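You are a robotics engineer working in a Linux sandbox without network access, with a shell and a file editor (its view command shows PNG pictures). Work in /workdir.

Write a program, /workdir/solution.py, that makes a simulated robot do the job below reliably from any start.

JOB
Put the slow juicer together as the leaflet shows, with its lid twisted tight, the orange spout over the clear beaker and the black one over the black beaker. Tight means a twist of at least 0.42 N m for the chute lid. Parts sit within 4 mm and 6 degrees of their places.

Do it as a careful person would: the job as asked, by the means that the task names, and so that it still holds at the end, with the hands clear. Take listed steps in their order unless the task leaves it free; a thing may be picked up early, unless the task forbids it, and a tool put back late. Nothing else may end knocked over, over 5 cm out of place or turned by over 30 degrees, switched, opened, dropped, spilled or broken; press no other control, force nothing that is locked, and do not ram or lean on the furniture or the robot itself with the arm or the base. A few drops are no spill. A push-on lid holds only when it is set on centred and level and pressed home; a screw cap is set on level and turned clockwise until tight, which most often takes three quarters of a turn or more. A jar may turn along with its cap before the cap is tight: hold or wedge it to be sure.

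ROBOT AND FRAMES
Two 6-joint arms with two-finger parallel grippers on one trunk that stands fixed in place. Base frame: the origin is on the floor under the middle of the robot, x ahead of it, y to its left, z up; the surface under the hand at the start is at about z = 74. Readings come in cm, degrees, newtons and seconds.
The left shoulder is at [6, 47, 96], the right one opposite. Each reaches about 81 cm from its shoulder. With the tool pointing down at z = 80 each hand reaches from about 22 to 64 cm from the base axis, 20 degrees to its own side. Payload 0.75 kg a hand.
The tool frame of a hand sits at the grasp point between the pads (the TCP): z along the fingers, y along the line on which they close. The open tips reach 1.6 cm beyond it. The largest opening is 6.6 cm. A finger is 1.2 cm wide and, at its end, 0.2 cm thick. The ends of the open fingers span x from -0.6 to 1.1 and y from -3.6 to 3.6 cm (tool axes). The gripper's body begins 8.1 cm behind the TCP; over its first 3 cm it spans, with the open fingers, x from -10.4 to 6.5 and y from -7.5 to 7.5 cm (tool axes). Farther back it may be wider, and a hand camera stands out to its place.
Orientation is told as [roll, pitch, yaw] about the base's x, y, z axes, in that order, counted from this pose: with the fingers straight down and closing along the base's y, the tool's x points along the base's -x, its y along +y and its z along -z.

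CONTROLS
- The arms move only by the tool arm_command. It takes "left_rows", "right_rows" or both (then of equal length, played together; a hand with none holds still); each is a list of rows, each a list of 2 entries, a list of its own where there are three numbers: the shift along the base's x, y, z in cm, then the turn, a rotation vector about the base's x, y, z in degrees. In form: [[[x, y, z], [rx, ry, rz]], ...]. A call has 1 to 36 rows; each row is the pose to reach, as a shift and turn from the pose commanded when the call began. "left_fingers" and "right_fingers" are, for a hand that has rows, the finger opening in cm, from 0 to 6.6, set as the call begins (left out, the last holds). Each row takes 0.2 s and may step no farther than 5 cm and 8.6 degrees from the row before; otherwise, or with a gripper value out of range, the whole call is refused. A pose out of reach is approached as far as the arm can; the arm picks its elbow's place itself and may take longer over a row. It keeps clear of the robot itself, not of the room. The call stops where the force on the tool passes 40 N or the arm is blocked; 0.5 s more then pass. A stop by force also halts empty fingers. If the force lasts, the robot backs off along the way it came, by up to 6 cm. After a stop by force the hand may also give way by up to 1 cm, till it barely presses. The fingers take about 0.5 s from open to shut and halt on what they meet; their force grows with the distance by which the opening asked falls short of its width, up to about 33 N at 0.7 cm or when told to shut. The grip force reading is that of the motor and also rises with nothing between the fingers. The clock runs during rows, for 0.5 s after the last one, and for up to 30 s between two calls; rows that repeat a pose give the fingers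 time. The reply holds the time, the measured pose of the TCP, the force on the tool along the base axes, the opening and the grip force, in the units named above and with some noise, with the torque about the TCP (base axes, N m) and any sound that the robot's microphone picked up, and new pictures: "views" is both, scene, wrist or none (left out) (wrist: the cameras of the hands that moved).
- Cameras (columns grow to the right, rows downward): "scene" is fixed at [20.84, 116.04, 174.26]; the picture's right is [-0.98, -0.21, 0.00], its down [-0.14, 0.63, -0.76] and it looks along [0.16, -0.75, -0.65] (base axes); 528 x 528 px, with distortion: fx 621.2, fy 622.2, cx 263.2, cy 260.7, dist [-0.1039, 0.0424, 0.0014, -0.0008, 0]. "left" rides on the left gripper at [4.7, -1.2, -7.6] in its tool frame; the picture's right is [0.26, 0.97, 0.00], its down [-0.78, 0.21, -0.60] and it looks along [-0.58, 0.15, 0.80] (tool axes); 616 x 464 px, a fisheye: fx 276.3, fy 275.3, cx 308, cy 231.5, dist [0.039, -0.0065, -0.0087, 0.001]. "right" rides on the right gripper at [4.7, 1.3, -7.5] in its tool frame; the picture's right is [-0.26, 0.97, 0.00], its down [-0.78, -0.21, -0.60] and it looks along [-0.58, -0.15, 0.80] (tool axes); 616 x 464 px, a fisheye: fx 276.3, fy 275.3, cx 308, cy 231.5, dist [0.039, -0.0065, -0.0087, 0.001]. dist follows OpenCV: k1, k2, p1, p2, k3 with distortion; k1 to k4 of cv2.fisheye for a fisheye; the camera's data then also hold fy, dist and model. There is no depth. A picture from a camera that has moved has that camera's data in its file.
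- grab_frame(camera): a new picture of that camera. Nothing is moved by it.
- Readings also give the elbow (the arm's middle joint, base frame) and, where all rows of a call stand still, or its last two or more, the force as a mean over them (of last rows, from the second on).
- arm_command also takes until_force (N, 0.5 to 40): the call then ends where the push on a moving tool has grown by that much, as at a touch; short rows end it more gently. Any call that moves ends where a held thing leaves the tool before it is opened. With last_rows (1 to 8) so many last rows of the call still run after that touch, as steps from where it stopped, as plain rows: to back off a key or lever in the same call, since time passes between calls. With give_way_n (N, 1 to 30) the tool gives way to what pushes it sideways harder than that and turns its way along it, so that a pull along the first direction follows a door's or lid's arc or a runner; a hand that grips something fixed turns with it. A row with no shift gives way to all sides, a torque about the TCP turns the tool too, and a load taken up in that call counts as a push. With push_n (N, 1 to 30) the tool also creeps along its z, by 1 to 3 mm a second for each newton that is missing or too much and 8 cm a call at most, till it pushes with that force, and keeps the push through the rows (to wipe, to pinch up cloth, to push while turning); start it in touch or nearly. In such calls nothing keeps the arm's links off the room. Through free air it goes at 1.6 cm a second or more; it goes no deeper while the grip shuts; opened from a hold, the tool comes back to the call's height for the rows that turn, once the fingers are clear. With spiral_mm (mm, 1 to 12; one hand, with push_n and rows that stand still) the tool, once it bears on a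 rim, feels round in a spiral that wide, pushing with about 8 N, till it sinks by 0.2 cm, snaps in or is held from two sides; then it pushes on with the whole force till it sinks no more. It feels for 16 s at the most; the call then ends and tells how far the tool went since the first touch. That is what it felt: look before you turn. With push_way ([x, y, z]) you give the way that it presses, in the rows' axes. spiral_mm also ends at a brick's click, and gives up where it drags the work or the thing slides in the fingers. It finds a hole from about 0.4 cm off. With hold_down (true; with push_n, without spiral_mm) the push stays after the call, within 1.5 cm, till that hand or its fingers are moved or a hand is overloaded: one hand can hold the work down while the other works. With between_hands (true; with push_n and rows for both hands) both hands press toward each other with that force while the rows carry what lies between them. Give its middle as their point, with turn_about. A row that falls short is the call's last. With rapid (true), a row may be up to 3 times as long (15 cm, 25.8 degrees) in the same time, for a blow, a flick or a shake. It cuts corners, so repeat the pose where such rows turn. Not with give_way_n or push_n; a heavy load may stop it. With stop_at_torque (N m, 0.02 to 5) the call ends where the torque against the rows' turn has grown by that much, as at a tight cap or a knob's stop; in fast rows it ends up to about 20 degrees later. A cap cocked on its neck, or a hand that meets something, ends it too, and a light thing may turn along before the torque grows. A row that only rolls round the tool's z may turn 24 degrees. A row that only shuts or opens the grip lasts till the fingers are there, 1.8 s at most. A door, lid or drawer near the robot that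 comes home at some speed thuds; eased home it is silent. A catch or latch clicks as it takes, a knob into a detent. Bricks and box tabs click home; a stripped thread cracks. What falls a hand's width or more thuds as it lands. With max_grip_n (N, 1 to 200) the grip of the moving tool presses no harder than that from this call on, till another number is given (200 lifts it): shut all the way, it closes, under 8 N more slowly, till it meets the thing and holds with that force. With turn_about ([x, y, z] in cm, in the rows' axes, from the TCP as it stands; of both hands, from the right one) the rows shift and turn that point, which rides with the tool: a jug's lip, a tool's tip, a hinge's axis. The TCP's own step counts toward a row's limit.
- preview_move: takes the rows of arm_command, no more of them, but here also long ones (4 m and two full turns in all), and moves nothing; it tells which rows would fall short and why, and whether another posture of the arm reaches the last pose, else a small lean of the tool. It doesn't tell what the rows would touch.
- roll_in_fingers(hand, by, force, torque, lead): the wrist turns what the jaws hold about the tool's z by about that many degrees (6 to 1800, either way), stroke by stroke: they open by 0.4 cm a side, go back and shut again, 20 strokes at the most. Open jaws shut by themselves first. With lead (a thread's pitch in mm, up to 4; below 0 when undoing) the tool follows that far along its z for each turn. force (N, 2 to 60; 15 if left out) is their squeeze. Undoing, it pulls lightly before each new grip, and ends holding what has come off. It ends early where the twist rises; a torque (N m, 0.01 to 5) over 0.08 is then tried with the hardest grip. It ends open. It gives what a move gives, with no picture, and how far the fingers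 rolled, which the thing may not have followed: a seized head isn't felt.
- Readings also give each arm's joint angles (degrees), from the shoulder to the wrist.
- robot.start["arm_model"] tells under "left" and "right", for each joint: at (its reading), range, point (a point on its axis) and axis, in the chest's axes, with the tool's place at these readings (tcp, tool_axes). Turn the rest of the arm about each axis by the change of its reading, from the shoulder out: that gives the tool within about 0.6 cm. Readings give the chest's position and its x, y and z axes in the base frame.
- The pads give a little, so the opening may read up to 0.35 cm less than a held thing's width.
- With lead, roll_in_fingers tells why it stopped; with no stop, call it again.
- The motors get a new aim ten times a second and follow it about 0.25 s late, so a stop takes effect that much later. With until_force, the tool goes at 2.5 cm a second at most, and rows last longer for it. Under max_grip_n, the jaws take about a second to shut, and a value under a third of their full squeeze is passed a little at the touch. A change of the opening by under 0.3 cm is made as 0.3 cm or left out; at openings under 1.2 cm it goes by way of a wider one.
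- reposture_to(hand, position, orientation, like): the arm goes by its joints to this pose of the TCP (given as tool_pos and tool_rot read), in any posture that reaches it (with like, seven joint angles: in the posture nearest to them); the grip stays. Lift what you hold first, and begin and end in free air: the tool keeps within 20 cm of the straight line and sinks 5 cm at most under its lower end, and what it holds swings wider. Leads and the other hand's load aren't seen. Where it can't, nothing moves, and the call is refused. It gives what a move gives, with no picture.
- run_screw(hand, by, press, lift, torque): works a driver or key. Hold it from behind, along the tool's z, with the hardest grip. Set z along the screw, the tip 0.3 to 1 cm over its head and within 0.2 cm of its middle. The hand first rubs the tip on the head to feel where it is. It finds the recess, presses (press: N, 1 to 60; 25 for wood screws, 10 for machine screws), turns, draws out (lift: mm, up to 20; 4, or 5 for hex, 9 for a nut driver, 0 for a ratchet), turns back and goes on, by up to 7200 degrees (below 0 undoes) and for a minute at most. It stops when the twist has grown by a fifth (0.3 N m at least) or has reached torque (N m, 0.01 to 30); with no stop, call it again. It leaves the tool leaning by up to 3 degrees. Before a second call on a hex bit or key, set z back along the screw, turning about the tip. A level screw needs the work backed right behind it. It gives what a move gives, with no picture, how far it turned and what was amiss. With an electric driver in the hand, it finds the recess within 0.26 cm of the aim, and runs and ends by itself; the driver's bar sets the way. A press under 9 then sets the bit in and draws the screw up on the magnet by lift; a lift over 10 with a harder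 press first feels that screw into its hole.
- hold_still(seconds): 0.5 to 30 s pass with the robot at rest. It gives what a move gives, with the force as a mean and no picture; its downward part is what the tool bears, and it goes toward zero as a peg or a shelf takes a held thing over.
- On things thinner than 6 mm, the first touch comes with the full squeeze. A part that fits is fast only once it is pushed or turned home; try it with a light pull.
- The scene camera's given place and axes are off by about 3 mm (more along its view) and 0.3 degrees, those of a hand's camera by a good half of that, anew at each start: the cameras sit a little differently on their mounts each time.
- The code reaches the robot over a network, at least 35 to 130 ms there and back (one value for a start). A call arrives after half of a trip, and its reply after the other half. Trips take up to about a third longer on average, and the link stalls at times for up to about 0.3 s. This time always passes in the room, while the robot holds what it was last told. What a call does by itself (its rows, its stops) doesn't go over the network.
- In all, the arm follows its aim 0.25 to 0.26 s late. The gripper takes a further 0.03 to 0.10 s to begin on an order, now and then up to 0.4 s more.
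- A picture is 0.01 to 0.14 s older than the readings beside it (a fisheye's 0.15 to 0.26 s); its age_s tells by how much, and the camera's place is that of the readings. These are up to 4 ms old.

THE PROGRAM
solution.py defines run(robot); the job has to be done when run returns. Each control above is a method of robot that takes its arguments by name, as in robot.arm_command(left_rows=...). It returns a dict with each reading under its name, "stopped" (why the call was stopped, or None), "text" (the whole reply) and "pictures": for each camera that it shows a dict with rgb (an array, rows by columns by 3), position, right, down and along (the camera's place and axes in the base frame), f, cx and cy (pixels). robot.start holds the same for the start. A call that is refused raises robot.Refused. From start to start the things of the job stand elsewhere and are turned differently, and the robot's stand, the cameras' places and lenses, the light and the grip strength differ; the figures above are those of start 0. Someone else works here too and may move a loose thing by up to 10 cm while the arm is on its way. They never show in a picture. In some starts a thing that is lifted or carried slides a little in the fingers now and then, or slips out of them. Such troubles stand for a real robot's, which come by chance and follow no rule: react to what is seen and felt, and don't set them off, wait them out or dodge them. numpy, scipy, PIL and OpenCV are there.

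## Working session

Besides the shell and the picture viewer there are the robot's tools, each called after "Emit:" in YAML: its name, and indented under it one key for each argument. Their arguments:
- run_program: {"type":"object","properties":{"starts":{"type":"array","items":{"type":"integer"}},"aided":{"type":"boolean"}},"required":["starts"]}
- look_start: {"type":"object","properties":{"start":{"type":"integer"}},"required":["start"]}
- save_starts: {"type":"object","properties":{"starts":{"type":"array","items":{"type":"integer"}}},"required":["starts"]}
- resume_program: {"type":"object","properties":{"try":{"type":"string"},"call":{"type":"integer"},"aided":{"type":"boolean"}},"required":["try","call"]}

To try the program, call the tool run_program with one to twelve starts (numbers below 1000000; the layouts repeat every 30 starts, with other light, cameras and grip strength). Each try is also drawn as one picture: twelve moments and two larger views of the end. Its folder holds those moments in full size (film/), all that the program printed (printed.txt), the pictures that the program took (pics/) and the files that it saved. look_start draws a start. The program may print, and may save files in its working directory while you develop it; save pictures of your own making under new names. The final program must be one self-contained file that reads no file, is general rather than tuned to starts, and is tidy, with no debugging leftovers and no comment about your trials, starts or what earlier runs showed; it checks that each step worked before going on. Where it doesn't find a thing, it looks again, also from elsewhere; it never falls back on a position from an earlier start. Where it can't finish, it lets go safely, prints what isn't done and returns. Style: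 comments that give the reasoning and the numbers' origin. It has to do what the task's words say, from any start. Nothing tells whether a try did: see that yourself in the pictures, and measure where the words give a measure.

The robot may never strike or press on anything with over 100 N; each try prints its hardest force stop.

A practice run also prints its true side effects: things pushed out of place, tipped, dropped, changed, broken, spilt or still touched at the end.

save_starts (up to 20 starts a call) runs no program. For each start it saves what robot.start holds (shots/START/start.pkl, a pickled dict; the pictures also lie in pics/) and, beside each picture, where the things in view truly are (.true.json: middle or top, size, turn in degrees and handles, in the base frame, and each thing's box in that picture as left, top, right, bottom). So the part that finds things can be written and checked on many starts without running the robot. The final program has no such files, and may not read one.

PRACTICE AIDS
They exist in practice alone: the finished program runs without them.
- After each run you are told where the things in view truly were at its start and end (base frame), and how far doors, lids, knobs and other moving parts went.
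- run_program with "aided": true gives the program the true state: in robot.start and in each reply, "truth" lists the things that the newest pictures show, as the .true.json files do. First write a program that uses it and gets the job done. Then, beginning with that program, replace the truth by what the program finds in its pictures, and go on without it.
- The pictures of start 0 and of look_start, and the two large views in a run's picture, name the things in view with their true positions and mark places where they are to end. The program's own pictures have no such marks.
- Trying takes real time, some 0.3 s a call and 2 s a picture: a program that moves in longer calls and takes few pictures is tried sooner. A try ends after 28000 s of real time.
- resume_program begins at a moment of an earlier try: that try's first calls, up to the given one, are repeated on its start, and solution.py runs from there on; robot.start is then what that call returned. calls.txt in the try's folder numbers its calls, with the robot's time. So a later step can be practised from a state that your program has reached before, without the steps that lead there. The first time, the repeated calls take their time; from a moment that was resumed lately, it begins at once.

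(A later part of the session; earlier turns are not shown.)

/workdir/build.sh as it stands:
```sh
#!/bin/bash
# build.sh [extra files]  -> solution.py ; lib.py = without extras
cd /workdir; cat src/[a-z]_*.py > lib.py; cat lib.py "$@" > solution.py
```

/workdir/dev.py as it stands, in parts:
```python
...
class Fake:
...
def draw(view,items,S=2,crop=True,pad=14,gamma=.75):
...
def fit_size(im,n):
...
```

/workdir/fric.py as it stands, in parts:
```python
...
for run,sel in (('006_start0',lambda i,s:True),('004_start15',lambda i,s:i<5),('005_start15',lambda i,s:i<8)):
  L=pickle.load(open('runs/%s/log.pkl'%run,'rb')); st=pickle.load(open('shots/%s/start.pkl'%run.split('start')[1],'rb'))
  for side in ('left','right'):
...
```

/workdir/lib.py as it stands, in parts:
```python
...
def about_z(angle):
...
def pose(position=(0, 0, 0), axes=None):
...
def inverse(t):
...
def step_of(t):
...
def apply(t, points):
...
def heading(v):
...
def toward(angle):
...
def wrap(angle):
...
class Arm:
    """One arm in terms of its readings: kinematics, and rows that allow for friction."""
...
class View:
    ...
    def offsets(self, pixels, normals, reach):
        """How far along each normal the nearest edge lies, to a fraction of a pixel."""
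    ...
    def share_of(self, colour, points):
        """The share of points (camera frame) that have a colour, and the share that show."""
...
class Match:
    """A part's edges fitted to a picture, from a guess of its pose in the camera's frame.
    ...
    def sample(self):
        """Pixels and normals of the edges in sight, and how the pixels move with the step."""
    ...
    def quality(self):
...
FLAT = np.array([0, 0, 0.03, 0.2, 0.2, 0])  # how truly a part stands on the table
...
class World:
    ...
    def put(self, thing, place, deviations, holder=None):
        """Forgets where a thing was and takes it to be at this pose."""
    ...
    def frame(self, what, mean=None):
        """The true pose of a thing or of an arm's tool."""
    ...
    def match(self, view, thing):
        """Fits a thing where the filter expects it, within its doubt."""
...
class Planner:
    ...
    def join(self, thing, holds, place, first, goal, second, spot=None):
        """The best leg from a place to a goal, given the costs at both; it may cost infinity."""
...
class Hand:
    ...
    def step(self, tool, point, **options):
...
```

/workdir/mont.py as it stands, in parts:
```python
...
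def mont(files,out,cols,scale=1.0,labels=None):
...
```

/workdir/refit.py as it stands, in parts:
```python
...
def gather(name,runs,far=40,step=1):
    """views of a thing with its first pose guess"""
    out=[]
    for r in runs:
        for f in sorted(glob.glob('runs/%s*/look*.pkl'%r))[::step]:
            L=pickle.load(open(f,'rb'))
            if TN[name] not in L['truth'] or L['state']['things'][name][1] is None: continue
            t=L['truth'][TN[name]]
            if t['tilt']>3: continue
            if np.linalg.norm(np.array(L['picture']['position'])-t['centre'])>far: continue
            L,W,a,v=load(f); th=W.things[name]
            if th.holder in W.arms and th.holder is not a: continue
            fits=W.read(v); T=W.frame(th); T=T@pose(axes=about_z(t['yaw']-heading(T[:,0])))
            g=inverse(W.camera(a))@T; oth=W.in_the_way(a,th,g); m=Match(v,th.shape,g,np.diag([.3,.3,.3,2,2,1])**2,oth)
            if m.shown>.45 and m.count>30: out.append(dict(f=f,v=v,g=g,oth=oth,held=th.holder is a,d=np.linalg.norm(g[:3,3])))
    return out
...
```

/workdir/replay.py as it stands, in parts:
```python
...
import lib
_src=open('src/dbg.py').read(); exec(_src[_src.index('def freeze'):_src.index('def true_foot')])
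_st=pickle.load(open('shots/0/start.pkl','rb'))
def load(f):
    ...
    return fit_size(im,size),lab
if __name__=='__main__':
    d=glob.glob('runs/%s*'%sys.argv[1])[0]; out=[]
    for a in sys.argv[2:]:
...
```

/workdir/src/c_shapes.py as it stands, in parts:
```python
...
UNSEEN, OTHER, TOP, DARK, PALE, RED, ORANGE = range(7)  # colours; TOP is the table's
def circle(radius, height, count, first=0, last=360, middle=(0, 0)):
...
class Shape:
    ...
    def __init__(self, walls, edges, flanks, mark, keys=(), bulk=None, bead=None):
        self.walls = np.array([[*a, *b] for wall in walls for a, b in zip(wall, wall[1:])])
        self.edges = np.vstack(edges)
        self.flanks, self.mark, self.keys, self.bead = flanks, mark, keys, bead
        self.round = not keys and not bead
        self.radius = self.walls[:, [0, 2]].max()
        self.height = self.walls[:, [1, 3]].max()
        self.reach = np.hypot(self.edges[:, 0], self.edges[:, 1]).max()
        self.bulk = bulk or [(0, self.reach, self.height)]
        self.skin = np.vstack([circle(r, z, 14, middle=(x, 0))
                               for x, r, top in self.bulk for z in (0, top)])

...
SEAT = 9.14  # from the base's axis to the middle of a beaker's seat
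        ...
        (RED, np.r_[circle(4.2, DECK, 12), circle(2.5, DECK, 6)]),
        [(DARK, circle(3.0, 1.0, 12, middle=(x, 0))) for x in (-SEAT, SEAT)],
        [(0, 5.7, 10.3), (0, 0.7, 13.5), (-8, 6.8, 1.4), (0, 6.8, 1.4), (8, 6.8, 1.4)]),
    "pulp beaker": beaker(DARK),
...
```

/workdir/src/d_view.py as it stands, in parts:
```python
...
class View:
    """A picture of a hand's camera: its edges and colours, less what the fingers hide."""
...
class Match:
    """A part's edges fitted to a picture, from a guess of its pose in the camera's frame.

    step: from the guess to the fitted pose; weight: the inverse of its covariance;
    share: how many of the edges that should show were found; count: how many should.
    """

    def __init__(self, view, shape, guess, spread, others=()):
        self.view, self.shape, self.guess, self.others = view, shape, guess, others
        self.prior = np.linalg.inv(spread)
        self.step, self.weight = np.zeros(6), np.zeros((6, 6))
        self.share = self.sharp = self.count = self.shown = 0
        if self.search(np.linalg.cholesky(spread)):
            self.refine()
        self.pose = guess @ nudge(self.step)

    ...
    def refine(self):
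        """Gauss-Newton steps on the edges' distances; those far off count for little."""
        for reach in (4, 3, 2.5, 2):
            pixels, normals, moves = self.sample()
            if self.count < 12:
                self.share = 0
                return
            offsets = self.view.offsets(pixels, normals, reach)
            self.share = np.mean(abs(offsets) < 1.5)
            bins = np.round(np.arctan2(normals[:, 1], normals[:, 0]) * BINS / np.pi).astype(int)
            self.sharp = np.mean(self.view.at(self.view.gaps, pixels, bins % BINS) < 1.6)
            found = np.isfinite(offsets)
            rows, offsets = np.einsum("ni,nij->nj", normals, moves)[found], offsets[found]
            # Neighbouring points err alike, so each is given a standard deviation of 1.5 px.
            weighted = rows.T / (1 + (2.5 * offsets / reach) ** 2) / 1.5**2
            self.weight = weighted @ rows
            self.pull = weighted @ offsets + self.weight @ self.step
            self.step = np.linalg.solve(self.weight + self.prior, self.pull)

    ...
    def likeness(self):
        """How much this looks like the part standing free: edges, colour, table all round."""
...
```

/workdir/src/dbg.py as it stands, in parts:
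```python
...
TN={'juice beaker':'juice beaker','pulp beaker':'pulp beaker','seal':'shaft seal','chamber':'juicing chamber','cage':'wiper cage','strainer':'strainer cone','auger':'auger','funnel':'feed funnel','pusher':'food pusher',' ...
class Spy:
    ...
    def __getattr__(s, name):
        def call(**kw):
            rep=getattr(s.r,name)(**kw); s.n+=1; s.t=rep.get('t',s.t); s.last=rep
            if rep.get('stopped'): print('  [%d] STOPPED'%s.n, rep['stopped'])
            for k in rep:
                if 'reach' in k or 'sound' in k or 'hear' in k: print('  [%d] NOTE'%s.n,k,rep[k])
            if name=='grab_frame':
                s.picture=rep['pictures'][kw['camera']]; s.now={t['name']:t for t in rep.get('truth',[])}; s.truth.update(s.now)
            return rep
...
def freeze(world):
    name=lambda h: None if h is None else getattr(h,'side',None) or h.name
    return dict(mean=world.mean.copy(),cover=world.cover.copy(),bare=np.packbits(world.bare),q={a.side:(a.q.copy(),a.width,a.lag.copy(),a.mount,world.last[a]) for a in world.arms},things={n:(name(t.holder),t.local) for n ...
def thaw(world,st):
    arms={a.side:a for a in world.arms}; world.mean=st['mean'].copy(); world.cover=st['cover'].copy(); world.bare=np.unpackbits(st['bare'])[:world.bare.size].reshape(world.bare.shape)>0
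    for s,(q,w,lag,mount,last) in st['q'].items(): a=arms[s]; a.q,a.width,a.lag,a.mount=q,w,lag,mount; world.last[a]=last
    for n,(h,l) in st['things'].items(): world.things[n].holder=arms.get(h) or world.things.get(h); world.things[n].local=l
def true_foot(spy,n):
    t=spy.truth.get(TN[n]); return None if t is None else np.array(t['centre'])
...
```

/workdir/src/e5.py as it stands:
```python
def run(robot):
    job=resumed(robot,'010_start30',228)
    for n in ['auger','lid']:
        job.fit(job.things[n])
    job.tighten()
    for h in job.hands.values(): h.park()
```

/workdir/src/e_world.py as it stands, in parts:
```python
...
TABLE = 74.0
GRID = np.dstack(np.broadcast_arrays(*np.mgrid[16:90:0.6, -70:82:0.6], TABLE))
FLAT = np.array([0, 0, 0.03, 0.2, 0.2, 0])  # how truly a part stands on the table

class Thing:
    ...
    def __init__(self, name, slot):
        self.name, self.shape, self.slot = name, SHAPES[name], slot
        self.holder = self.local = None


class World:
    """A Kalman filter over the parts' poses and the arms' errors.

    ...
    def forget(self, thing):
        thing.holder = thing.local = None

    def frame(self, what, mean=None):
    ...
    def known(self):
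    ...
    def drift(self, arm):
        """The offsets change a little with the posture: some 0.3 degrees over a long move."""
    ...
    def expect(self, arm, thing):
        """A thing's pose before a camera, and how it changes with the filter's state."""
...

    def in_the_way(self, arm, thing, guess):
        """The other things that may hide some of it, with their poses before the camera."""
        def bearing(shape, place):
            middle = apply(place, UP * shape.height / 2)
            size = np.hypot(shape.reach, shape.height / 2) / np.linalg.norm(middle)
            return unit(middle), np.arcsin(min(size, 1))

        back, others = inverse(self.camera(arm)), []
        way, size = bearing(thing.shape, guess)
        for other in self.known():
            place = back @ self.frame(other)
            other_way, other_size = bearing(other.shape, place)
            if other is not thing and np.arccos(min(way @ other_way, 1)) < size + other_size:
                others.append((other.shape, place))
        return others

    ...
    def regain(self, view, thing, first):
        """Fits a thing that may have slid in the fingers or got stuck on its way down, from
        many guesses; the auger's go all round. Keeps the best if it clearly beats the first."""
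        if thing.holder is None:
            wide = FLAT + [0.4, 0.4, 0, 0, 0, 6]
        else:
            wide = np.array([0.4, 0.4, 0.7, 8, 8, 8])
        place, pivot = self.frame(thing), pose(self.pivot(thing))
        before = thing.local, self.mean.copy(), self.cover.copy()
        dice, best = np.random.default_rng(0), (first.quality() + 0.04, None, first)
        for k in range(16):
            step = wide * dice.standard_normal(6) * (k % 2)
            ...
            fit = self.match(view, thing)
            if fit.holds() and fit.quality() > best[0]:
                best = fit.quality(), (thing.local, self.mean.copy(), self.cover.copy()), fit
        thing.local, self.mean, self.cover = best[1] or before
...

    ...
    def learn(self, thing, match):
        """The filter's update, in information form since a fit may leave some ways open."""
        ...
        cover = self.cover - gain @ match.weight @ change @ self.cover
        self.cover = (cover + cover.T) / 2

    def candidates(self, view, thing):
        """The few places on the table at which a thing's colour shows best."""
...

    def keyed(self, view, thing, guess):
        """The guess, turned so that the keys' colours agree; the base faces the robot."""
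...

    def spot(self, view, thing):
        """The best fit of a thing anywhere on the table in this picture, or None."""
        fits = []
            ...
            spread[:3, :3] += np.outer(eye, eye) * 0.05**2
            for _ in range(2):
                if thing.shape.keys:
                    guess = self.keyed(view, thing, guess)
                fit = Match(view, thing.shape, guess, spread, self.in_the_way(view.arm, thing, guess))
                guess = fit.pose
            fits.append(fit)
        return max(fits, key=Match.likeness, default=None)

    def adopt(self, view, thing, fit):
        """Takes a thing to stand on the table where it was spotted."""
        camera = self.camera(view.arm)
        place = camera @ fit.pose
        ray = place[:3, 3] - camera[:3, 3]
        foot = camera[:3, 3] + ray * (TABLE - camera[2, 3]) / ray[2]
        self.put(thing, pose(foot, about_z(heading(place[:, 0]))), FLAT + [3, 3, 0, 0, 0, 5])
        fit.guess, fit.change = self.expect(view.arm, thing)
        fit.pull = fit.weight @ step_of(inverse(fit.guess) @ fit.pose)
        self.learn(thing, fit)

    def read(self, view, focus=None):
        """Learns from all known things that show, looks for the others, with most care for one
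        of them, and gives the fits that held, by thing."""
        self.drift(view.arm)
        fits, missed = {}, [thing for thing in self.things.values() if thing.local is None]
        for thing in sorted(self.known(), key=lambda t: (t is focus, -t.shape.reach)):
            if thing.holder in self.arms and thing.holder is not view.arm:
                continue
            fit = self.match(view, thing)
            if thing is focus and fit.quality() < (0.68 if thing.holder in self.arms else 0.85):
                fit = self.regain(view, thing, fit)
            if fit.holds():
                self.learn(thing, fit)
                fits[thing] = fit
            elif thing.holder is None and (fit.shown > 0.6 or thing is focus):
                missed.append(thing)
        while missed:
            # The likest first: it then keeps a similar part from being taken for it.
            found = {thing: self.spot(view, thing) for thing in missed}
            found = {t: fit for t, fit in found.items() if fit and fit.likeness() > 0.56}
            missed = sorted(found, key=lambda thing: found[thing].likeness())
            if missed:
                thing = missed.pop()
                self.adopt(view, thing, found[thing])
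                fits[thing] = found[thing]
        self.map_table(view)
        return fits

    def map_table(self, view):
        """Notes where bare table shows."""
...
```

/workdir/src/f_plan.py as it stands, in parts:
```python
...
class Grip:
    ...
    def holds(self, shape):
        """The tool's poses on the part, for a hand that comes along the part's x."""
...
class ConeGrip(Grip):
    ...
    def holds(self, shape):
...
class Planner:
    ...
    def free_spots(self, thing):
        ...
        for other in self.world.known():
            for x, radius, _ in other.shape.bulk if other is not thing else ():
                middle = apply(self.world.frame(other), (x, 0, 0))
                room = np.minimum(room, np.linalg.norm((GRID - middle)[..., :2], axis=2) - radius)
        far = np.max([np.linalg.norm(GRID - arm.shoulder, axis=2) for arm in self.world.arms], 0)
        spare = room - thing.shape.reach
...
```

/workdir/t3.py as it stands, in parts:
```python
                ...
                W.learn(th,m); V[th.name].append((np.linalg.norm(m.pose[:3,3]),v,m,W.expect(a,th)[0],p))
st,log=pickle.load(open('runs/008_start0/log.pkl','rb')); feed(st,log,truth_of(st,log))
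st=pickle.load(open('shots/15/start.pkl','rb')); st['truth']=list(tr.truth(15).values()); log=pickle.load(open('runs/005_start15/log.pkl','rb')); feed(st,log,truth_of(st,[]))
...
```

```bash
cd /workdir && cat > t9.py <<'EOF'
from refit import *
fs=pickle.load(open('/tmp/augfiles.pkl','rb')); out=[]
for f in fs[::2]:
    L,W,a,v=load(f); th=W.things['auger']; y=L['truth']['auger']['yaw']; P=W.frame(th)[:3,3]; R=[]
    for dy in range(-180,180,30):
        W.put(th,pose(P,about_z(y+dy)),FLAT+[.4,.4,0,0,0,15]); m=W.match(v,th)
        px,n,_=m.sample(); off=v.offsets(px,n,2)
        R.append((wrap(dy+m.step[5]),m.quality(),np.mean(1/(1+(off/.6)**2)),m.count,np.sqrt(np.linalg.inv(m.weight+m.prior)[5,5])))
    R=np.array(R); i,j=R[:,1].argmax(),R[:,2].argmax(); o=np.argsort(-R[:,2])
    print(f[14:16],f[-7:-4],'byq %.0f %.2f | byfine'%tuple(R[i,:2]),' '.join('%.0f:%.2f/%.2f'%tuple(R[k,[0,2,1]]) for k in o[:5]),'n',R[j,3],'sd %.1f'%R[j,4])
EOF
python t9.py
```

```text
41 030 byq -1 0.83 | byfine -1:0.58/0.83 -26:0.51/0.82 -56:0.46/0.71 15:0.44/0.78 -84:0.36/0.55 n 223.0 sd 0.6
41 037 byq -1 0.81 | byfine -1:0.57/0.81 19:0.51/0.73 -38:0.48/0.76 -81:0.48/0.72 -62:0.47/0.75 n 169.0 sd 1.2
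41 043 byq -2 0.79 | byfine -2:0.57/0.79 -24:0.57/0.73 31:0.54/0.77 33:0.53/0.78 -59:0.47/0.71 n 183.0 sd 1.9
41 062 byq 3 0.77 | byfine 24:0.60/0.75 3:0.59/0.77 -11:0.52/0.74 -34:0.49/0.72 56:0.46/0.67 n 114.0 sd 4.1
42 035 byq -0 0.97 | byfine -3:0.71/0.95 -0:0.69/0.97 3:0.67/0.96 36:0.52/0.79 -46:0.49/0.75 n 177.0 sd 3.9
42 041 byq 146 0.89 | byfine 0:0.59/0.85 -29:0.54/0.84 45:0.52/0.80 123:0.52/0.87 102:0.51/0.84 n 176.0 sd 0.9
42 047 byq 1 0.93 | byfine 1:0.63/0.93 8:0.55/0.89 -39:0.53/0.80 -21:0.52/0.88 -53:0.49/0.78 n 188.0 sd 1.7
42 053 byq -3 0.87 | byfine -3:0.56/0.87 21:0.53/0.81 -37:0.52/0.82 -97:0.50/0.71 -54:0.49/0.78 n 189.0 sd 2.0
43 034 byq 18 0.81 | byfine 1:0.55/0.80 18:0.48/0.81 -16:0.44/0.77 59:0.41/0.67 82:0.39/0.66 n 193.0 sd 3.3
43 040 byq 26 0.72 | byfine 26:0.43/0.72 -136:0.39/0.52 1:0.37/0.62 -30:0.35/0.61 45:0.34/0.63 n 221.0 sd 1.5
43 046 byq -0 0.81 | byfine -0:0.59/0.81 -15:0.45/0.75 19:0.44/0.75 -64:0.38/0.64 -152:0.37/0.54 n 190.0 sd 1.3
43 054 byq 26 0.81 | byfine 11:0.59/0.81 26:0.58/0.81 -66:0.57/0.76 -74:0.57/0.75 -43:0.48/0.77 n 131.0 sd 7.3
44 033 byq 10 0.96 | byfine 16:0.64/0.96 10:0.62/0.96 -12:0.60/0.94 -57:0.55/0.83 -73:0.50/0.79 n 176.0 sd 5.1
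44 039 byq 4 0.90 | byfine 4:0.58/0.90 26:0.54/0.84 -33:0.48/0.79 41:0.48/0.78 -45:0.47/0.74 n 182.0 sd 1.5
44 045 byq 1 0.89 | byfine 1:0.62/0.89 -14:0.58/0.84 15:0.55/0.83 -48:0.50/0.72 37:0.43/0.73 n 213.0 sd 1.1
```

```bash
cd /workdir && python - <<'EOF'
def edit(f,*pairs):
    s=open(f).read()
    for a,b in zip(pairs[::2],pairs[1::2]):
        assert s.count(a)==1,(f,a,s.count(a))
        s=s.replace(a,b)
    open(f,'w').write(s)
open('ed.py','w').write('''def edit(f,*pairs):
    s=open(f).read()
    for a,b in zip(pairs[::2],pairs[1::2]):
        assert s.count(a)==1,(f,a,s.count(a))
        s=s.replace(a,b)
    open(f,'w').write(s)
def between(f,a,b,new):
    s=open(f).read(); i=s.index(a); j=s.index(b,i) if b else len(s)
    open(f,'w').write(s[:i]+new+s[j:])
''')
from ed import *
edit('src/d_view.py',
'''        self.share = self.sharp = self.count = self.shown = 0
''','''        self.share = self.sharp = self.close = self.count = self.shown = 0
''',
'''            self.share = np.mean(abs(offsets) < 1.5)
''','''            self.share = np.mean(abs(offsets) < 1.5)
            self.close = np.mean(1 / (1 + (offsets / 0.6) ** 2))
''',
'''    share: how many of the edges that should show were found; count: how many should.
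''','''    count: how many points of its edges should show, and shown: what share of all that is;
    share, sharp, close: the share of those that have an edge within 1.5 px, that have a clear
    one, and that have one within some 0.6 px.
''')
edit('src/e_world.py',
'''        self.holder = self.local = None


''','''        self.holder = self.local = None
        self.trust = 0  # the quality of its best fit at this place


''',
'''        thing.holder = thing.local = None
''','''        thing.holder, thing.local, thing.trust = None, None, 0
''',
'''(first.quality() + 0.04, None, first)''','''(first.close * first.holds() + 0.02, None, first)''',
'''            if fit.holds() and fit.quality() > best[0]:
                best = fit.quality(), (''','''            if fit.holds() and fit.close > best[0]:
                best = fit.close, (''',
'''    def in_the_way(self, arm, thing, guess):
        """The other things that may hide some of it, with their poses before the camera."""''','''    def sure(self):
        return [thing for thing in self.known() if thing.holder or thing.trust > SURE]

    def in_the_way(self, arm, thing, guess):
        """The other things that may hide some of it, with their poses before the camera."""''',
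'''        for other in self.known():
            place = back @ self.frame(other)''','''        for other in self.sure():
            place = back @ self.frame(other)''',
'''        for other in self.known():
            if other is not thing and other.holder not in self.arms:
                for x, radius, _ in other.shape.bulk:
                    apart = np.linalg.norm(GRID - apply(self.frame(other), (x, 0, 0)), axis=2)
                    worth[apart < radius + thing.shape.radius / 2] = 0
''','''        for other in self.sure():
            if other is not thing and other.holder not in self.arms:
                worth[self.apart(other, GRID) < thing.shape.radius / 2] = 0
''',
'''    def candidates(self, view, thing):''','''    def apart(self, thing, points):
        """How far points lie from a thing, seen from above."""
        place = self.frame(thing)
        return np.min([np.linalg.norm((points - apply(place, (x, 0, 0)))[..., :2], axis=-1) - radius
                       for x, radius, _ in thing.shape.bulk], axis=0)

    def candidates(self, view, thing):''',
'''FLAT = np.array''','''SURE = 0.8  # a part that is taken for a similar one fits with a quality of 0.7 or so
FLAT = np.array''')
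between('src/e_world.py','    def adopt(','    def map_table','''    def adopt(self, view, thing, fit):
        """Takes a thing to stand on the table where it was spotted, unless another one fits
        there better; one that fits worse was taken for it. Tells whether it did."""
        camera = self.camera(view.arm)
        place = camera @ fit.pose
        ray = place[:3, 3] - camera[:3, 3]
        foot = camera[:3, 3] + ray * (TABLE - camera[2, 3]) / ray[2]
        rivals = [other for other in self.known() if other is not thing and other.holder is None
                  and self.apart(other, foot) < thing.shape.radius / 2]
        if any(other.trust >= fit.quality() for other in [thing, *rivals]):
            return False
        for other in rivals:
            self.forget(other)
        self.put(thing, pose(foot, about_z(heading(place[:, 0]))), FLAT + [3, 3, 0, 0, 0, 5])
        fit.guess, fit.change = self.expect(view.arm, thing)
        fit.pull = fit.weight @ step_of(inverse(fit.guess) @ fit.pose)
        self.learn(thing, fit)
        return True

    def read(self, view, focus=None):
        """Learns from all known things that show, with most care from one of them, and looks
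        for those that are missing or in doubt. Gives the things that it saw."""
        self.drift(view.arm)
        fits = {}
        for thing in sorted(self.known(), key=lambda t: (t is focus, -t.shape.reach)):
            if thing.holder in self.arms and thing.holder is not view.arm:
                continue
            fit = self.match(view, thing)
            good = 0.68 if thing.holder in self.arms else 1 if thing.shape.bead else 0.85
            if thing is focus and fit.quality() < good:
                fit = self.regain(view, thing, fit)
            if fit.holds():
                self.learn(thing, fit)
                fits[thing] = fit
            elif fit.shown > 0.6 or thing is focus:
                thing.trust = 0
        missed = [thing for thing in self.things.values() if thing not in self.sure()]
        while missed:
            # The likest first: it then keeps a similar part from being taken for it.
            found = {thing: self.spot(view, thing) for thing in missed}
            found = {t: fit for t, fit in found.items() if fit and fit.likeness() > 0.56}
            missed = sorted(found, key=lambda thing: found[thing].likeness())
            if missed:
                thing = missed.pop()
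                if self.adopt(view, thing, found[thing]):
                    fits[thing] = found[thing]
        self.map_table(view)
        return {thing: fit for thing, fit in fits.items() if thing.local is not None}

''')
edit('src/e_world.py','''        self.cover = (cover + cover.T) / 2
''','''        self.cover = (cover + cover.T) / 2
        thing.trust = max(thing.trust, match.quality())
''')
edit('src/f_plan.py','''            for x, radius, _ in other.shape.bulk if other is not thing else ():
                middle = apply(self.world.frame(other), (x, 0, 0))
                room = np.minimum(room, np.linalg.norm((GRID - middle)[..., :2], axis=2) - radius)
''','''            if other is not thing:
                room = np.minimum(room, self.world.apart(other, GRID))
''')
edit('src/dbg.py',"things={n:(name(t.holder),t.local) for n,t in world.things.items()})","things={n:(name(t.holder),t.local) for n,t in world.things.items()},trust={n:t.trust for n,t in world.things.items()})",
"world.things[n].local=l\n","world.things[n].local=l; world.things[n].trust=st.get('trust',{}).get(n,.9*(l is not None))\n")
EOF
./build.sh; cat > surv.py <<'EOF'
from replay import *
from replay import _st
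def looks(d):
    if glob.glob(d+'/log.pkl'):
        st,log=pickle.load(open(d+'/log.pkl','rb'))
        return st,[(e['side'],e['q'],e['rep']['pictures'][e['side']],{t['name']:t for t in e['rep']['truth']}) for e in log]
    st=pickle.load(open('shots/%s/start.pkl'%d.split('start')[-1],'rb')); Ls=[pickle.load(open(f,'rb')) for f in sorted(glob.glob(d+'/look*.pkl'))[:8]]
    return st,[(L['side'],L['state']['q'][L['side']][0],L['picture'],L['truth']) for L in Ls]
def replay(d,verbose=False):
    st,seq=looks(d); arms=[Arm(Fake(st),s) for s in('left','right')]; W=World(arms); T={}; t0=time.time()
    seq=[(a.side,a.q,st['pictures'][a.side],{}) for a in arms]+seq
    for i,(side,q,pic,tr) in enumerate(seq):
        T.update(tr); a=arms[side=='right']; a.q=q; v=View(pic,a)
        if verbose:
            ad=W.adopt
            def adopt(view,th,m):
                ok=ad(view,th,m); print('   ',i,th.name,ok,'%.2f (%.2f %.2f shown %.2f)'%(m.likeness(),m.share,m.sharp,m.shown),(W.camera(a)@m.pose)[:3,3]); return ok
            W.adopt=adopt
        fits=W.read(v)
        if verbose: del W.adopt; print(i,' '.join('%s %.2f'%(t.name,m.quality()) for t,m in fits.items()))
    out=''; E=[]
    for n_,th in W.things.items():
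        if TN[n_] not in T: out+=' %s:unseen'%n_; continue
        if th.local is None: out+=' %s:MISSING'%n_; continue
        e=W.frame(th)[:2,3]-T[TN[n_]]['centre'][:2]; E.append(np.linalg.norm(e))
        if E[-1]>2.2: out+=' %s:%s'%(n_,e)
        if th.trust<SURE: out+=' %s trust %.2f'%(n_,th.trust)
        if n_ in('chamber',): out+=' %s yaw %.0f'%(n_,wrap(heading(W.frame(th)[:,0])-T[TN[n_]]['yaw']))
    print(d[-7:],'mean %.2f'%np.mean(E),'%.0fs'%(time.time()-t0),out,flush=True); return W,T
if __name__=='__main__':
    for r in sys.argv[1:]:
        for d in sorted(glob.glob('runs/%s*'%r.rstrip('v'))): replay(d,verbose=r.endswith('v'))
EOF
(export OMP_NUM_THREADS=1; python surv.py 012_start43v 012 > /tmp/a.txt 2>&1 & python surv.py 009 > /tmp/b.txt 2>&1; wait); cat /tmp/a.txt /tmp/b.txt
```

```text
    0 seal True 0.99 (1.00 0.99 shown 1.00) [35.51 34.89 72.84]
    0 lid True 0.94 (0.96 0.95 shown 1.00) [30.59 50.32 73.92]
    0 funnel True 0.91 (0.92 0.96 shown 1.00) [32.58 20.17 73.79]
    0 pusher True 0.88 (0.92 0.91 shown 1.00) [36.74 -4.34 74.34]
    0 auger True 0.67 (0.79 0.76 shown 1.00) [ 33.19 -12.49  75.10]
0 seal 0.99 lid 0.96 funnel 0.94 pusher 0.92 auger 0.78
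    1 juice beaker True 0.87 (0.90 0.94 shown 1.00) [ 49.26 -19.05  72.31]
    1 strainer True 0.82 (0.87 0.90 shown 1.00) [ 34.51 -26.54  73.85]
    1 cage True 0.79 (0.87 0.85 shown 1.00) [ 67.62 -25.09  74.66]
1 auger 0.82 pusher 0.91 juice beaker 0.92 strainer 0.88 cage 0.86
    2 pulp beaker True 0.98 (0.98 0.99 shown 1.00) [54.26 49.94 73.39]
    2 base True 0.95 (0.99 0.97 shown 0.80) [48.41  3.44 74.23]
    2 chamber True 0.75 (0.87 0.86 shown 1.00) [48.54 31.16 74.19]
2 lid 0.95 funnel 0.95 cage 0.85 auger 0.76 pusher 1.00 seal 0.99 pulp beaker 0.99 base 0.98 chamber 0.86
3 base 0.93 chamber 0.92 pulp beaker 1.00 juice beaker 0.95
4 base 0.91 chamber 0.88 pulp beaker 0.89
5 base 0.99 chamber 0.87 lid 0.97 funnel 0.97 pulp beaker 0.99 seal 1.00
6 base 0.94 funnel 0.91 strainer 0.77 juice beaker 0.93 auger 0.75 pusher 0.84
7 base 0.89 chamber 0.84 cage 0.90 juice beaker 0.93
8 base 0.98 cage 0.86 juice beaker 0.99
9 base 0.93 cage 0.85 strainer 0.87 juice beaker 0.97 auger 0.78 pusher 0.87
start43 mean 0.66 8s  chamber yaw 0
start41 mean 1.39 9s  chamber yaw -1
start42 mean 0.76 7s  chamber yaw -1
start43 mean 0.66 8s  chamber yaw 0
start44 mean 0.82 8s  chamber yaw 1
start30 mean 0.34 7s  chamber yaw -0
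start31 mean 0.65 8s  chamber yaw -1
start32 mean 0.83 8s  chamber yaw 0
start33 mean 0.55 10s  base trust 0.75 chamber yaw 4
start34 mean 0.34 9s  chamber yaw -0
start35 mean 0.71 8s  chamber yaw -1
start36 mean 0.80 9s  chamber yaw -0
start37 mean 0.63 9s  chamber yaw 1 auger trust 0.76
start38 mean 0.38 8s  chamber yaw 0
start39 mean 0.80 9s  chamber yaw -2
```

```bash
cd /workdir && python surv.py 009_start33v | grep -i base | cut -c1-200; cat > t9.py <<'EOF'
from surv import *
from replay import _st
st,seq=looks('runs/009_start33'); W,T=replay('runs/009_start33'); ims=[]
print(W.frame(W.things['base'])[:3,3],heading(W.frame(W.things['base'])[:,0]),T[TN['base']])
for side,q,pic,tr in seq:
    a=W.arms[side=='right']; a.q=q; v=View(pic,a); m=W.match(v,W.things['base'])
    if m.count>50: ims.append(fit_size(draw(v,[m],S=3,pad=8),420)); print(m.share,m.sharp,m.shown)
mont(ims[:3],'v/a.png',3,1)
EOF
rm -f v/a.png; python t9.py
```

```text
    6 base True 0.57 (0.78 0.71 shown 0.89) [47.66  3.06 73.95]
6 strainer 0.92 auger 0.85 pusher 0.93 seal 0.82 base 0.75
    7 base False 0.57 (0.74 0.74 shown 0.81) [47.71  3.18 73.79]
7 base 0.73 chamber 0.86 cage 0.90 strainer 0.86 pusher 0.93 seal 0.98
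8 base 0.72 cage 0.92 strainer 0.91 pusher 0.95 seal 0.95
9 base 0.74 strainer 0.84 auger 0.71 pusher 0.90 juice beaker 0.93
start33 mean 0.55 10s  base trust 0.75 chamber yaw 4
start33 mean 0.55 9s  base trust 0.75 chamber yaw 4
[47.63  3.12 74.00] -110.21237684872415 {'name': 'slow juicer base', 'centre': [48.0, 3.0, 80.7], 'size': [27.0, 12.5, 13.5], 'yaw': -90.0, 'tilt': 0, 'foot_top_z': [74.0, 87.5]}
0.7894736842105263 0.7692307692307693 0.6039119804400978
0.7696969696969697 0.7333333333333333 0.8148148148148148
0.5492957746478874 0.4647887323943662 0.18461538461538463
0.7727272727272727 0.7863636363636364 0.5513784461152882
0.7880434782608695 0.7146739130434783 0.8997555012224939
0.7406340057636888 0.7146974063400576 0.8365384615384616
0.7698412698412699 0.6428571428571429 0.32390745501285345
0.8060344827586207 0.6853448275862069 0.6041666666666666
```

View /workdir/v/a.png

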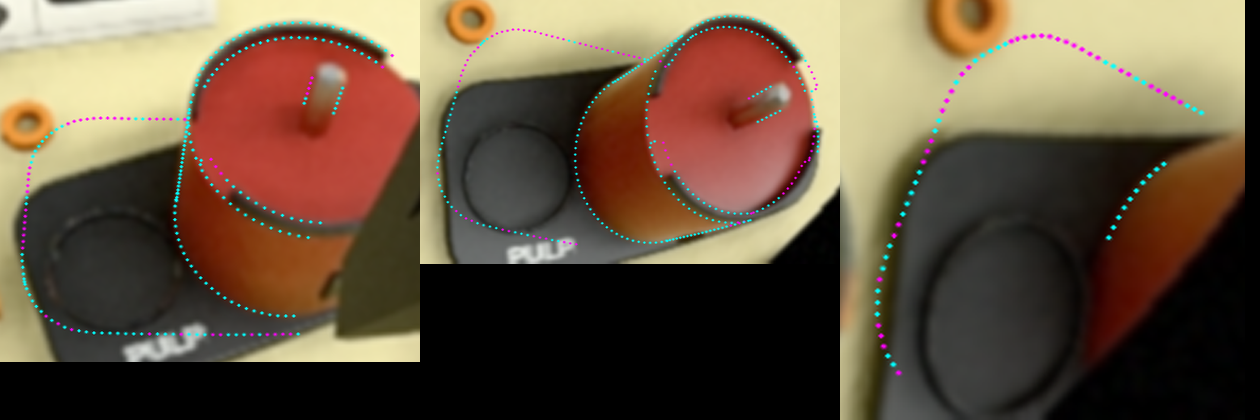

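```bash
cd /workdir && python - <<'EOF'
from ed import *
between('src/e_world.py','    def keyed(','    def adopt(','''    def turnings(self, view, thing, guess):
        """The turns of a guess that are worth trying, and by how much each may be off."""
        now = heading((self.camera(view.arm) @ guess)[:, 0])
        if thing.name == "base":  # it faces the robot, with the juice to the right
            return np.arange(-126, -50, 18) - now, 7
        if not thing.shape.keys:
            return ([0], 0.01) if thing.shape.round else ([0, 120, 240], 30)
        turns = np.arange(0, 360, 6)
        worth = np.array([sum(np.prod(view.share_of(
            colour, apply(guess @ pose(axes=about_z(a)), key[:, :3])))
            for colour, key in thing.shape.keys) for a in turns])
        best = heading(sum(toward(a) for a in turns[worth > worth.max() - 0.15]))
        return best + np.array([-15, 0, 15]), 7

    def spot(self, view, thing):
        """The best fit of a thing anywhere on the table in this picture, or None."""
        def fitted(guess, doubt):
            # The colour places it to a cm across the view; the camera's pose may be degrees
            # off, which also makes the range doubtful by some per cent.
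            eye = inverse(guess)[:3, 3]
            spread = np.diag([0.7, 0.7, 0.7, 3, 3, doubt]) ** 2
            spread[:3, :3] += np.outer(eye, eye) * 0.05**2
            others = self.in_the_way(view.arm, thing, guess, self.sure())
            return Match(view, thing.shape, guess, spread, others)

        fits = []
        for guess in self.candidates(view, thing):
            guess = fitted(guess @ pose(axes=about_z(self.turnings(view, thing, guess)[0][0])), 0.01).pose
            turns, doubt = self.turnings(view, thing, guess)
            fits += [fitted(guess @ pose(axes=about_z(angle)), doubt) for angle in turns]
        return max(fits, key=Match.likeness, default=None)

''')
edit('src/e_world.py','''            guess = fitted(guess @ pose(axes=about_z(self.turnings(view, thing, guess)[0][0])), 0.01).pose
            turns, doubt = self.turnings(view, thing, guess)
            fits += [fitted(guess @ pose(axes=about_z(angle)), doubt) for angle in turns]
''','''            for _ in range(2):
                turns, doubt = self.turnings(view, thing, guess)
                fit = max((fitted(guess @ pose(axes=about_z(angle)), doubt) for angle in turns),
                          key=lambda match: match.close)
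                guess = fit.pose
            fits.append(fit)
''',
'''    def in_the_way(self, arm, thing, guess):''','''    def in_the_way(self, arm, thing, guess, among=None):''',
'''        for other in self.sure():
            place = back @ self.frame(other)''','''        for other in self.known() if among is None else among:
            place = back @ self.frame(other)''',
'''        thing.trust = max(thing.trust, match.quality())
''','',
'''                fits[thing] = fit
            elif fit.shown > 0.6 or thing is focus:
                thing.trust = 0
''','''                fits[thing] = fit
            if fit.shown > 0.6 or thing is focus:
                thing.trust = fit.holds() * (thing.trust + fit.quality()) / 2
''',
'''        if any(other.trust >= fit.quality() for other in [thing, *rivals]):''','''        if any(other.trust > fit.quality() - 0.05 for other in [thing, *rivals]):''',
'''        self.learn(thing, fit)
        return True''','''        self.learn(thing, fit)
        thing.trust = fit.quality()
        return True''',
'''the quality of its best fit at this place''','''the quality of its last fits''',
'''thing.trust = fit.holds() * (thing.trust + fit.quality()) / 2''','''thing.trust = fit.holds() * ((thing.trust or fit.quality()) + fit.quality()) / 2''')
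edit('src/c_shapes.py','''        [(DARK, circle(3.0, 1.0, 12, middle=(x, 0))) for x in (-SEAT, SEAT)],
        [(0, 5.7''','''        [(DARK, circle(3.0, 1.0, 12, middle=(x, 0))) for x in (-SEAT, SEAT)],
        [(0, 5.7''')
EOF
grep -n "shape.keys\|\.round" src/[a-z]_*.py
```

```text
src/c_shapes.py:82:        self.round = not keys and not bead
src/d_view.py:159:            bins = np.round(np.arctan2(normals[:, 1], normals[:, 0]) * BINS / np.pi).astype(int)
src/d_view.py:184:            bins = np.round(np.arctan2(normals[:, 1], normals[:, 0]) * BINS / np.pi).astype(int)
src/e_world.py:129:        if thing.shape.round:
src/e_world.py:205:        if not thing.shape.keys:
src/e_world.py:206:            return ([0], 0.01) if thing.shape.round else ([0, 120, 240], 30)
src/e_world.py:210:            for colour, key in thing.shape.keys) for a in turns])
src/f_plan.py:215:        if thing.shape.keys:
src/f_plan.py:258:            for k in range(0, len(self.TURNS), 2) if thing.shape.keys else (0,):
src/h_job.py:56:            tool = matched(world.frame(thing), leg.hold, leg.taking, 360 if thing.shape.keys else 1)
src/h_job.py:90:                and not (thing.shape.keys and abs(heading(off[:, 0])) > 6))
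```

```bash
cd /workdir && python - <<'EOF'
from ed import *
edit('src/c_shapes.py','''        [(DARK, circle(3.0, 1.0, 12, middle=(x, 0))) for x in (-SEAT, SEAT)],
        [(0, 5.7, 10.3), (0, 0.7, 13.5), (-8, 6.8, 1.4), (0, 6.8, 1.4), (8, 6.8, 1.4)]),''','''        bulk=[(0, 5.7, 10.3), (0, 0.7, 13.5), (-8, 6.8, 1.4), (0, 6.8, 1.4), (8, 6.8, 1.4)]),''',
'''        self.round = not keys and not bead
''','',
'''        self.skin = ''','''        self.round = not bead and not any(x for x, _, _ in self.bulk)
        self.skin = ''')
edit('surv.py',"if n_ in('chamber',)","if n_ in('chamber','base')")
EOF
./build.sh; (export OMP_NUM_THREADS=1; python surv.py 012 009_start3[01] > /tmp/a.txt 2>&1 & python surv.py 009_start3[2-9] > /tmp/b.txt 2>&1; wait); cat /tmp/a.txt /tmp/b.txt; ./build.sh src/dbg.py src/e5.py
```

```text
start41 mean 1.38 16s  base yaw -1 chamber yaw -1 auger trust 0.78
start42 mean 0.76 12s  base yaw -0 chamber yaw -1
start43 mean 0.64 15s  base yaw -0 chamber yaw 0 auger trust 0.78
start44 mean 0.76 14s  base yaw 1 chamber yaw 1
start30 mean 0.33 13s  base yaw 0 chamber yaw -0 auger trust 0.77
start31 mean 0.66 13s  base yaw -0 chamber yaw -1
start32 mean 0.88 14s  base yaw 0 chamber yaw 0
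start33 mean 0.56 12s  base yaw 0 chamber yaw -0
start34 mean 0.33 16s  base yaw 0 chamber yaw -0 auger trust 0.79
start35 mean 0.79 14s  base yaw -1 chamber yaw -1
start36 mean 0.79 12s  base yaw 0 chamber yaw -0
start37 mean 0.68 14s  base yaw 0 chamber yaw 1 auger trust 0.75
start38 mean 0.39 12s  base yaw -0 chamber yaw 0
start39 mean 0.79 16s  base yaw 0 chamber yaw -4
```

Emit:
resume_program:
  try: "010_start30"
  call: 228
  aided: true

```text
start 30: the program ran to its end; ended at 674 s after 368 calls; force stops 0; side effects: none; picture: runs/014_start30/film.png
truly, at the start (base frame, cm): juice beaker middle [44.0, -38.0, 77.3], turned 17.0 degrees; pulp beaker middle [38.2, 21.1, 77.3], turned 124.0 degrees; shaft seal middle [43.4, 36.8, 74.5], turned -70.0 degrees; juicing chamber middle [53.6, 26.9, 77.7], turned -5.0 degrees; wiper cage middle [51.3, -25.1, 77.2], turned -90.0 degrees; strainer cone middle [54.9, -39.0, 77.4], turned 152.0 degrees; auger middle [31.2, -19.7, 77.8], turned 73.0 degrees; feed funnel middle [34.5, 3.1, 75.7], turned 175.0 degrees; food pusher middle [63.9, -18.2, 77.9], turned 125.0 degrees; chute lid middle [44.0, 48.1, 77.3], turned 119.0 degrees; slow juicer base middle [48.0, -2.0, 80.7], turned -90.0 degrees
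truly, at the end (base frame, cm): juice beaker middle [48.0, -11.1, 78.5], turned 176.0 degrees; pulp beaker middle [48.0, 7.3, 78.5], turned -3.0 degrees; juicing chamber middle [48.0, -1.8, 87.2], turned -88.0 degrees; feed funnel middle [34.5, 3.1, 75.7], turned 175.0 degrees; food pusher middle [63.9, -18.2, 77.9], turned 125.0 degrees; chute lid middle [48.0, -1.8, 93.5], turned 105.0 degrees
y-88.1 lid [47.8, -2.1, 93.8] y-168.0
  [556] t627 look r:lid81/85 | rel [-0.15 -0.08 19.82] lean 0.0 err [ 0.05  0.02 -0.03] truelean 0 | cham [47.8, -2.1, 87.2] y-90.0 t0 est y-88.1 lid [47.8, -2.1, 93.8] y-168.0
    [561] press 8 az 85.1 z 94.40 F [10.40  7.90  8.90] T [0.02 0.05 0.19] w4.62
    [562] press 10 az 79.6 z 94.34 F [10.00  9.00 10.30] T [-0.13 -0.07  0.21] w4.62
    [563] press 11 az 74.1 z 94.31 F [10.40  9.40 11.50] T [-0.06  0.13  0.19] w4.62
    [564] press 11 az 68.5 z 94.22 F [10.20  8.80 11.40] T [-0.11  0.11  0.18] w4.62
    [565] press 11 az 63.3 z 94.15 F [10.30  9.10 10.70] T [-0.10  0.11  0.20] w4.62
    [566] press 11 az 57.1 z 94.07 F [11.90 10.10 11.00] T [-0.13  0.14  0.13] w4.62
    [567] press 11 az 52.0 z 94.02 F [6.80 6.30 9.00] T [-0.14 -0.03  0.17] w4.62
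    [568] press 11 az 45.6 z 93.89 F [-3.10 -4.70 14.30] T [-0.01 -0.09  0.15] w4.62
    [569] press 11 az 40.3 z 93.82 F [-2.10 -2.90 12.80] T [-0.07 -0.02  0.20] w4.59
    [570] press 11 az 34.6 z 93.75 F [-1.90 -5.10 12.20] T [ 0.06 -0.02  0.15] w4.59
    [571] press 11 az 28.3 z 93.62 F [-1.10 -4.00 11.50] T [ 0.10 -0.01  0.22] w4.59
    [572] press 11 az 22.1 z 93.56 F [-3.20 -5.30 12.70] T [0.20 0.09 0.31] w4.59
    [573] press 14 az 19.3 z 93.52 F [-2.20 -5.00 15.60] T [0.08 0.02 0.33] w4.59
    [574] press 14 az 15.6 z 93.49 F [-3.40 -7.20 15.70] T [0.40 0.10 0.43] w4.59
    [575] press 17 az 12.8 z 93.45 F [-4.80 -9.50 18.50] T [0.25 0.01 0.45] w4.56
  [579] t653 look r:lid86/86 | rel [-0.10 -0.02 19.82] lean 0.1 err [-0.10 -0.22  0.17] truelean 0 | cham [48.0, -1.8, 87.2] y-90.0 t0 est y-88.1 lid [48.0, -1.8, 93.6] y116.0
    [582] press 18 az 88.2 z 94.59 F [ 7.80  5.60 19.70] T [-0.11  0.04  0.30] w4.59
    [583] press 18 az 86.1 z 94.37 F [ 7.40  4.90 17.90] T [-0.24 -0.05  0.33] w4.56
    [584] press 18 az 83.4 z 94.29 F [ 8.30  6.90 17.40] T [-0.13 -0.11  0.58] w4.56
    [585] press 22 az 80.1 z 94.08 F [11.70  9.80 21.70] T [-0.14  0.08  0.55] w4.56
    [586] press 22 az 77.9 z 94.02 F [12.30 10.30 21.50] T [-0.13  0.08  0.63] w4.53
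    [587] press 23 az 75.1 z 93.99 F [14.00 13.30 22.20] T [-0.16  0.17  0.67] w4.53
    [588] press 24 az 71.9 z 93.95 F [ 8.40  8.40 23.00] T [-0.02  0.24  0.61] w4.53
    [589] press 24 az 69.1 z 93.91 F [15.50 12.10 24.50] T [0.00 0.44 0.95] w4.53
  [595] t670 look r:lid85/89 | rel [-0.09 -0.02 19.82] lean 0.1 err [-0.09 -0.22  0.27] truelean 0 | cham [48.0, -1.8, 87.2] y-88.0 t0 est y-88.1 lid [48.0, -1.8, 93.5] y105.0
```

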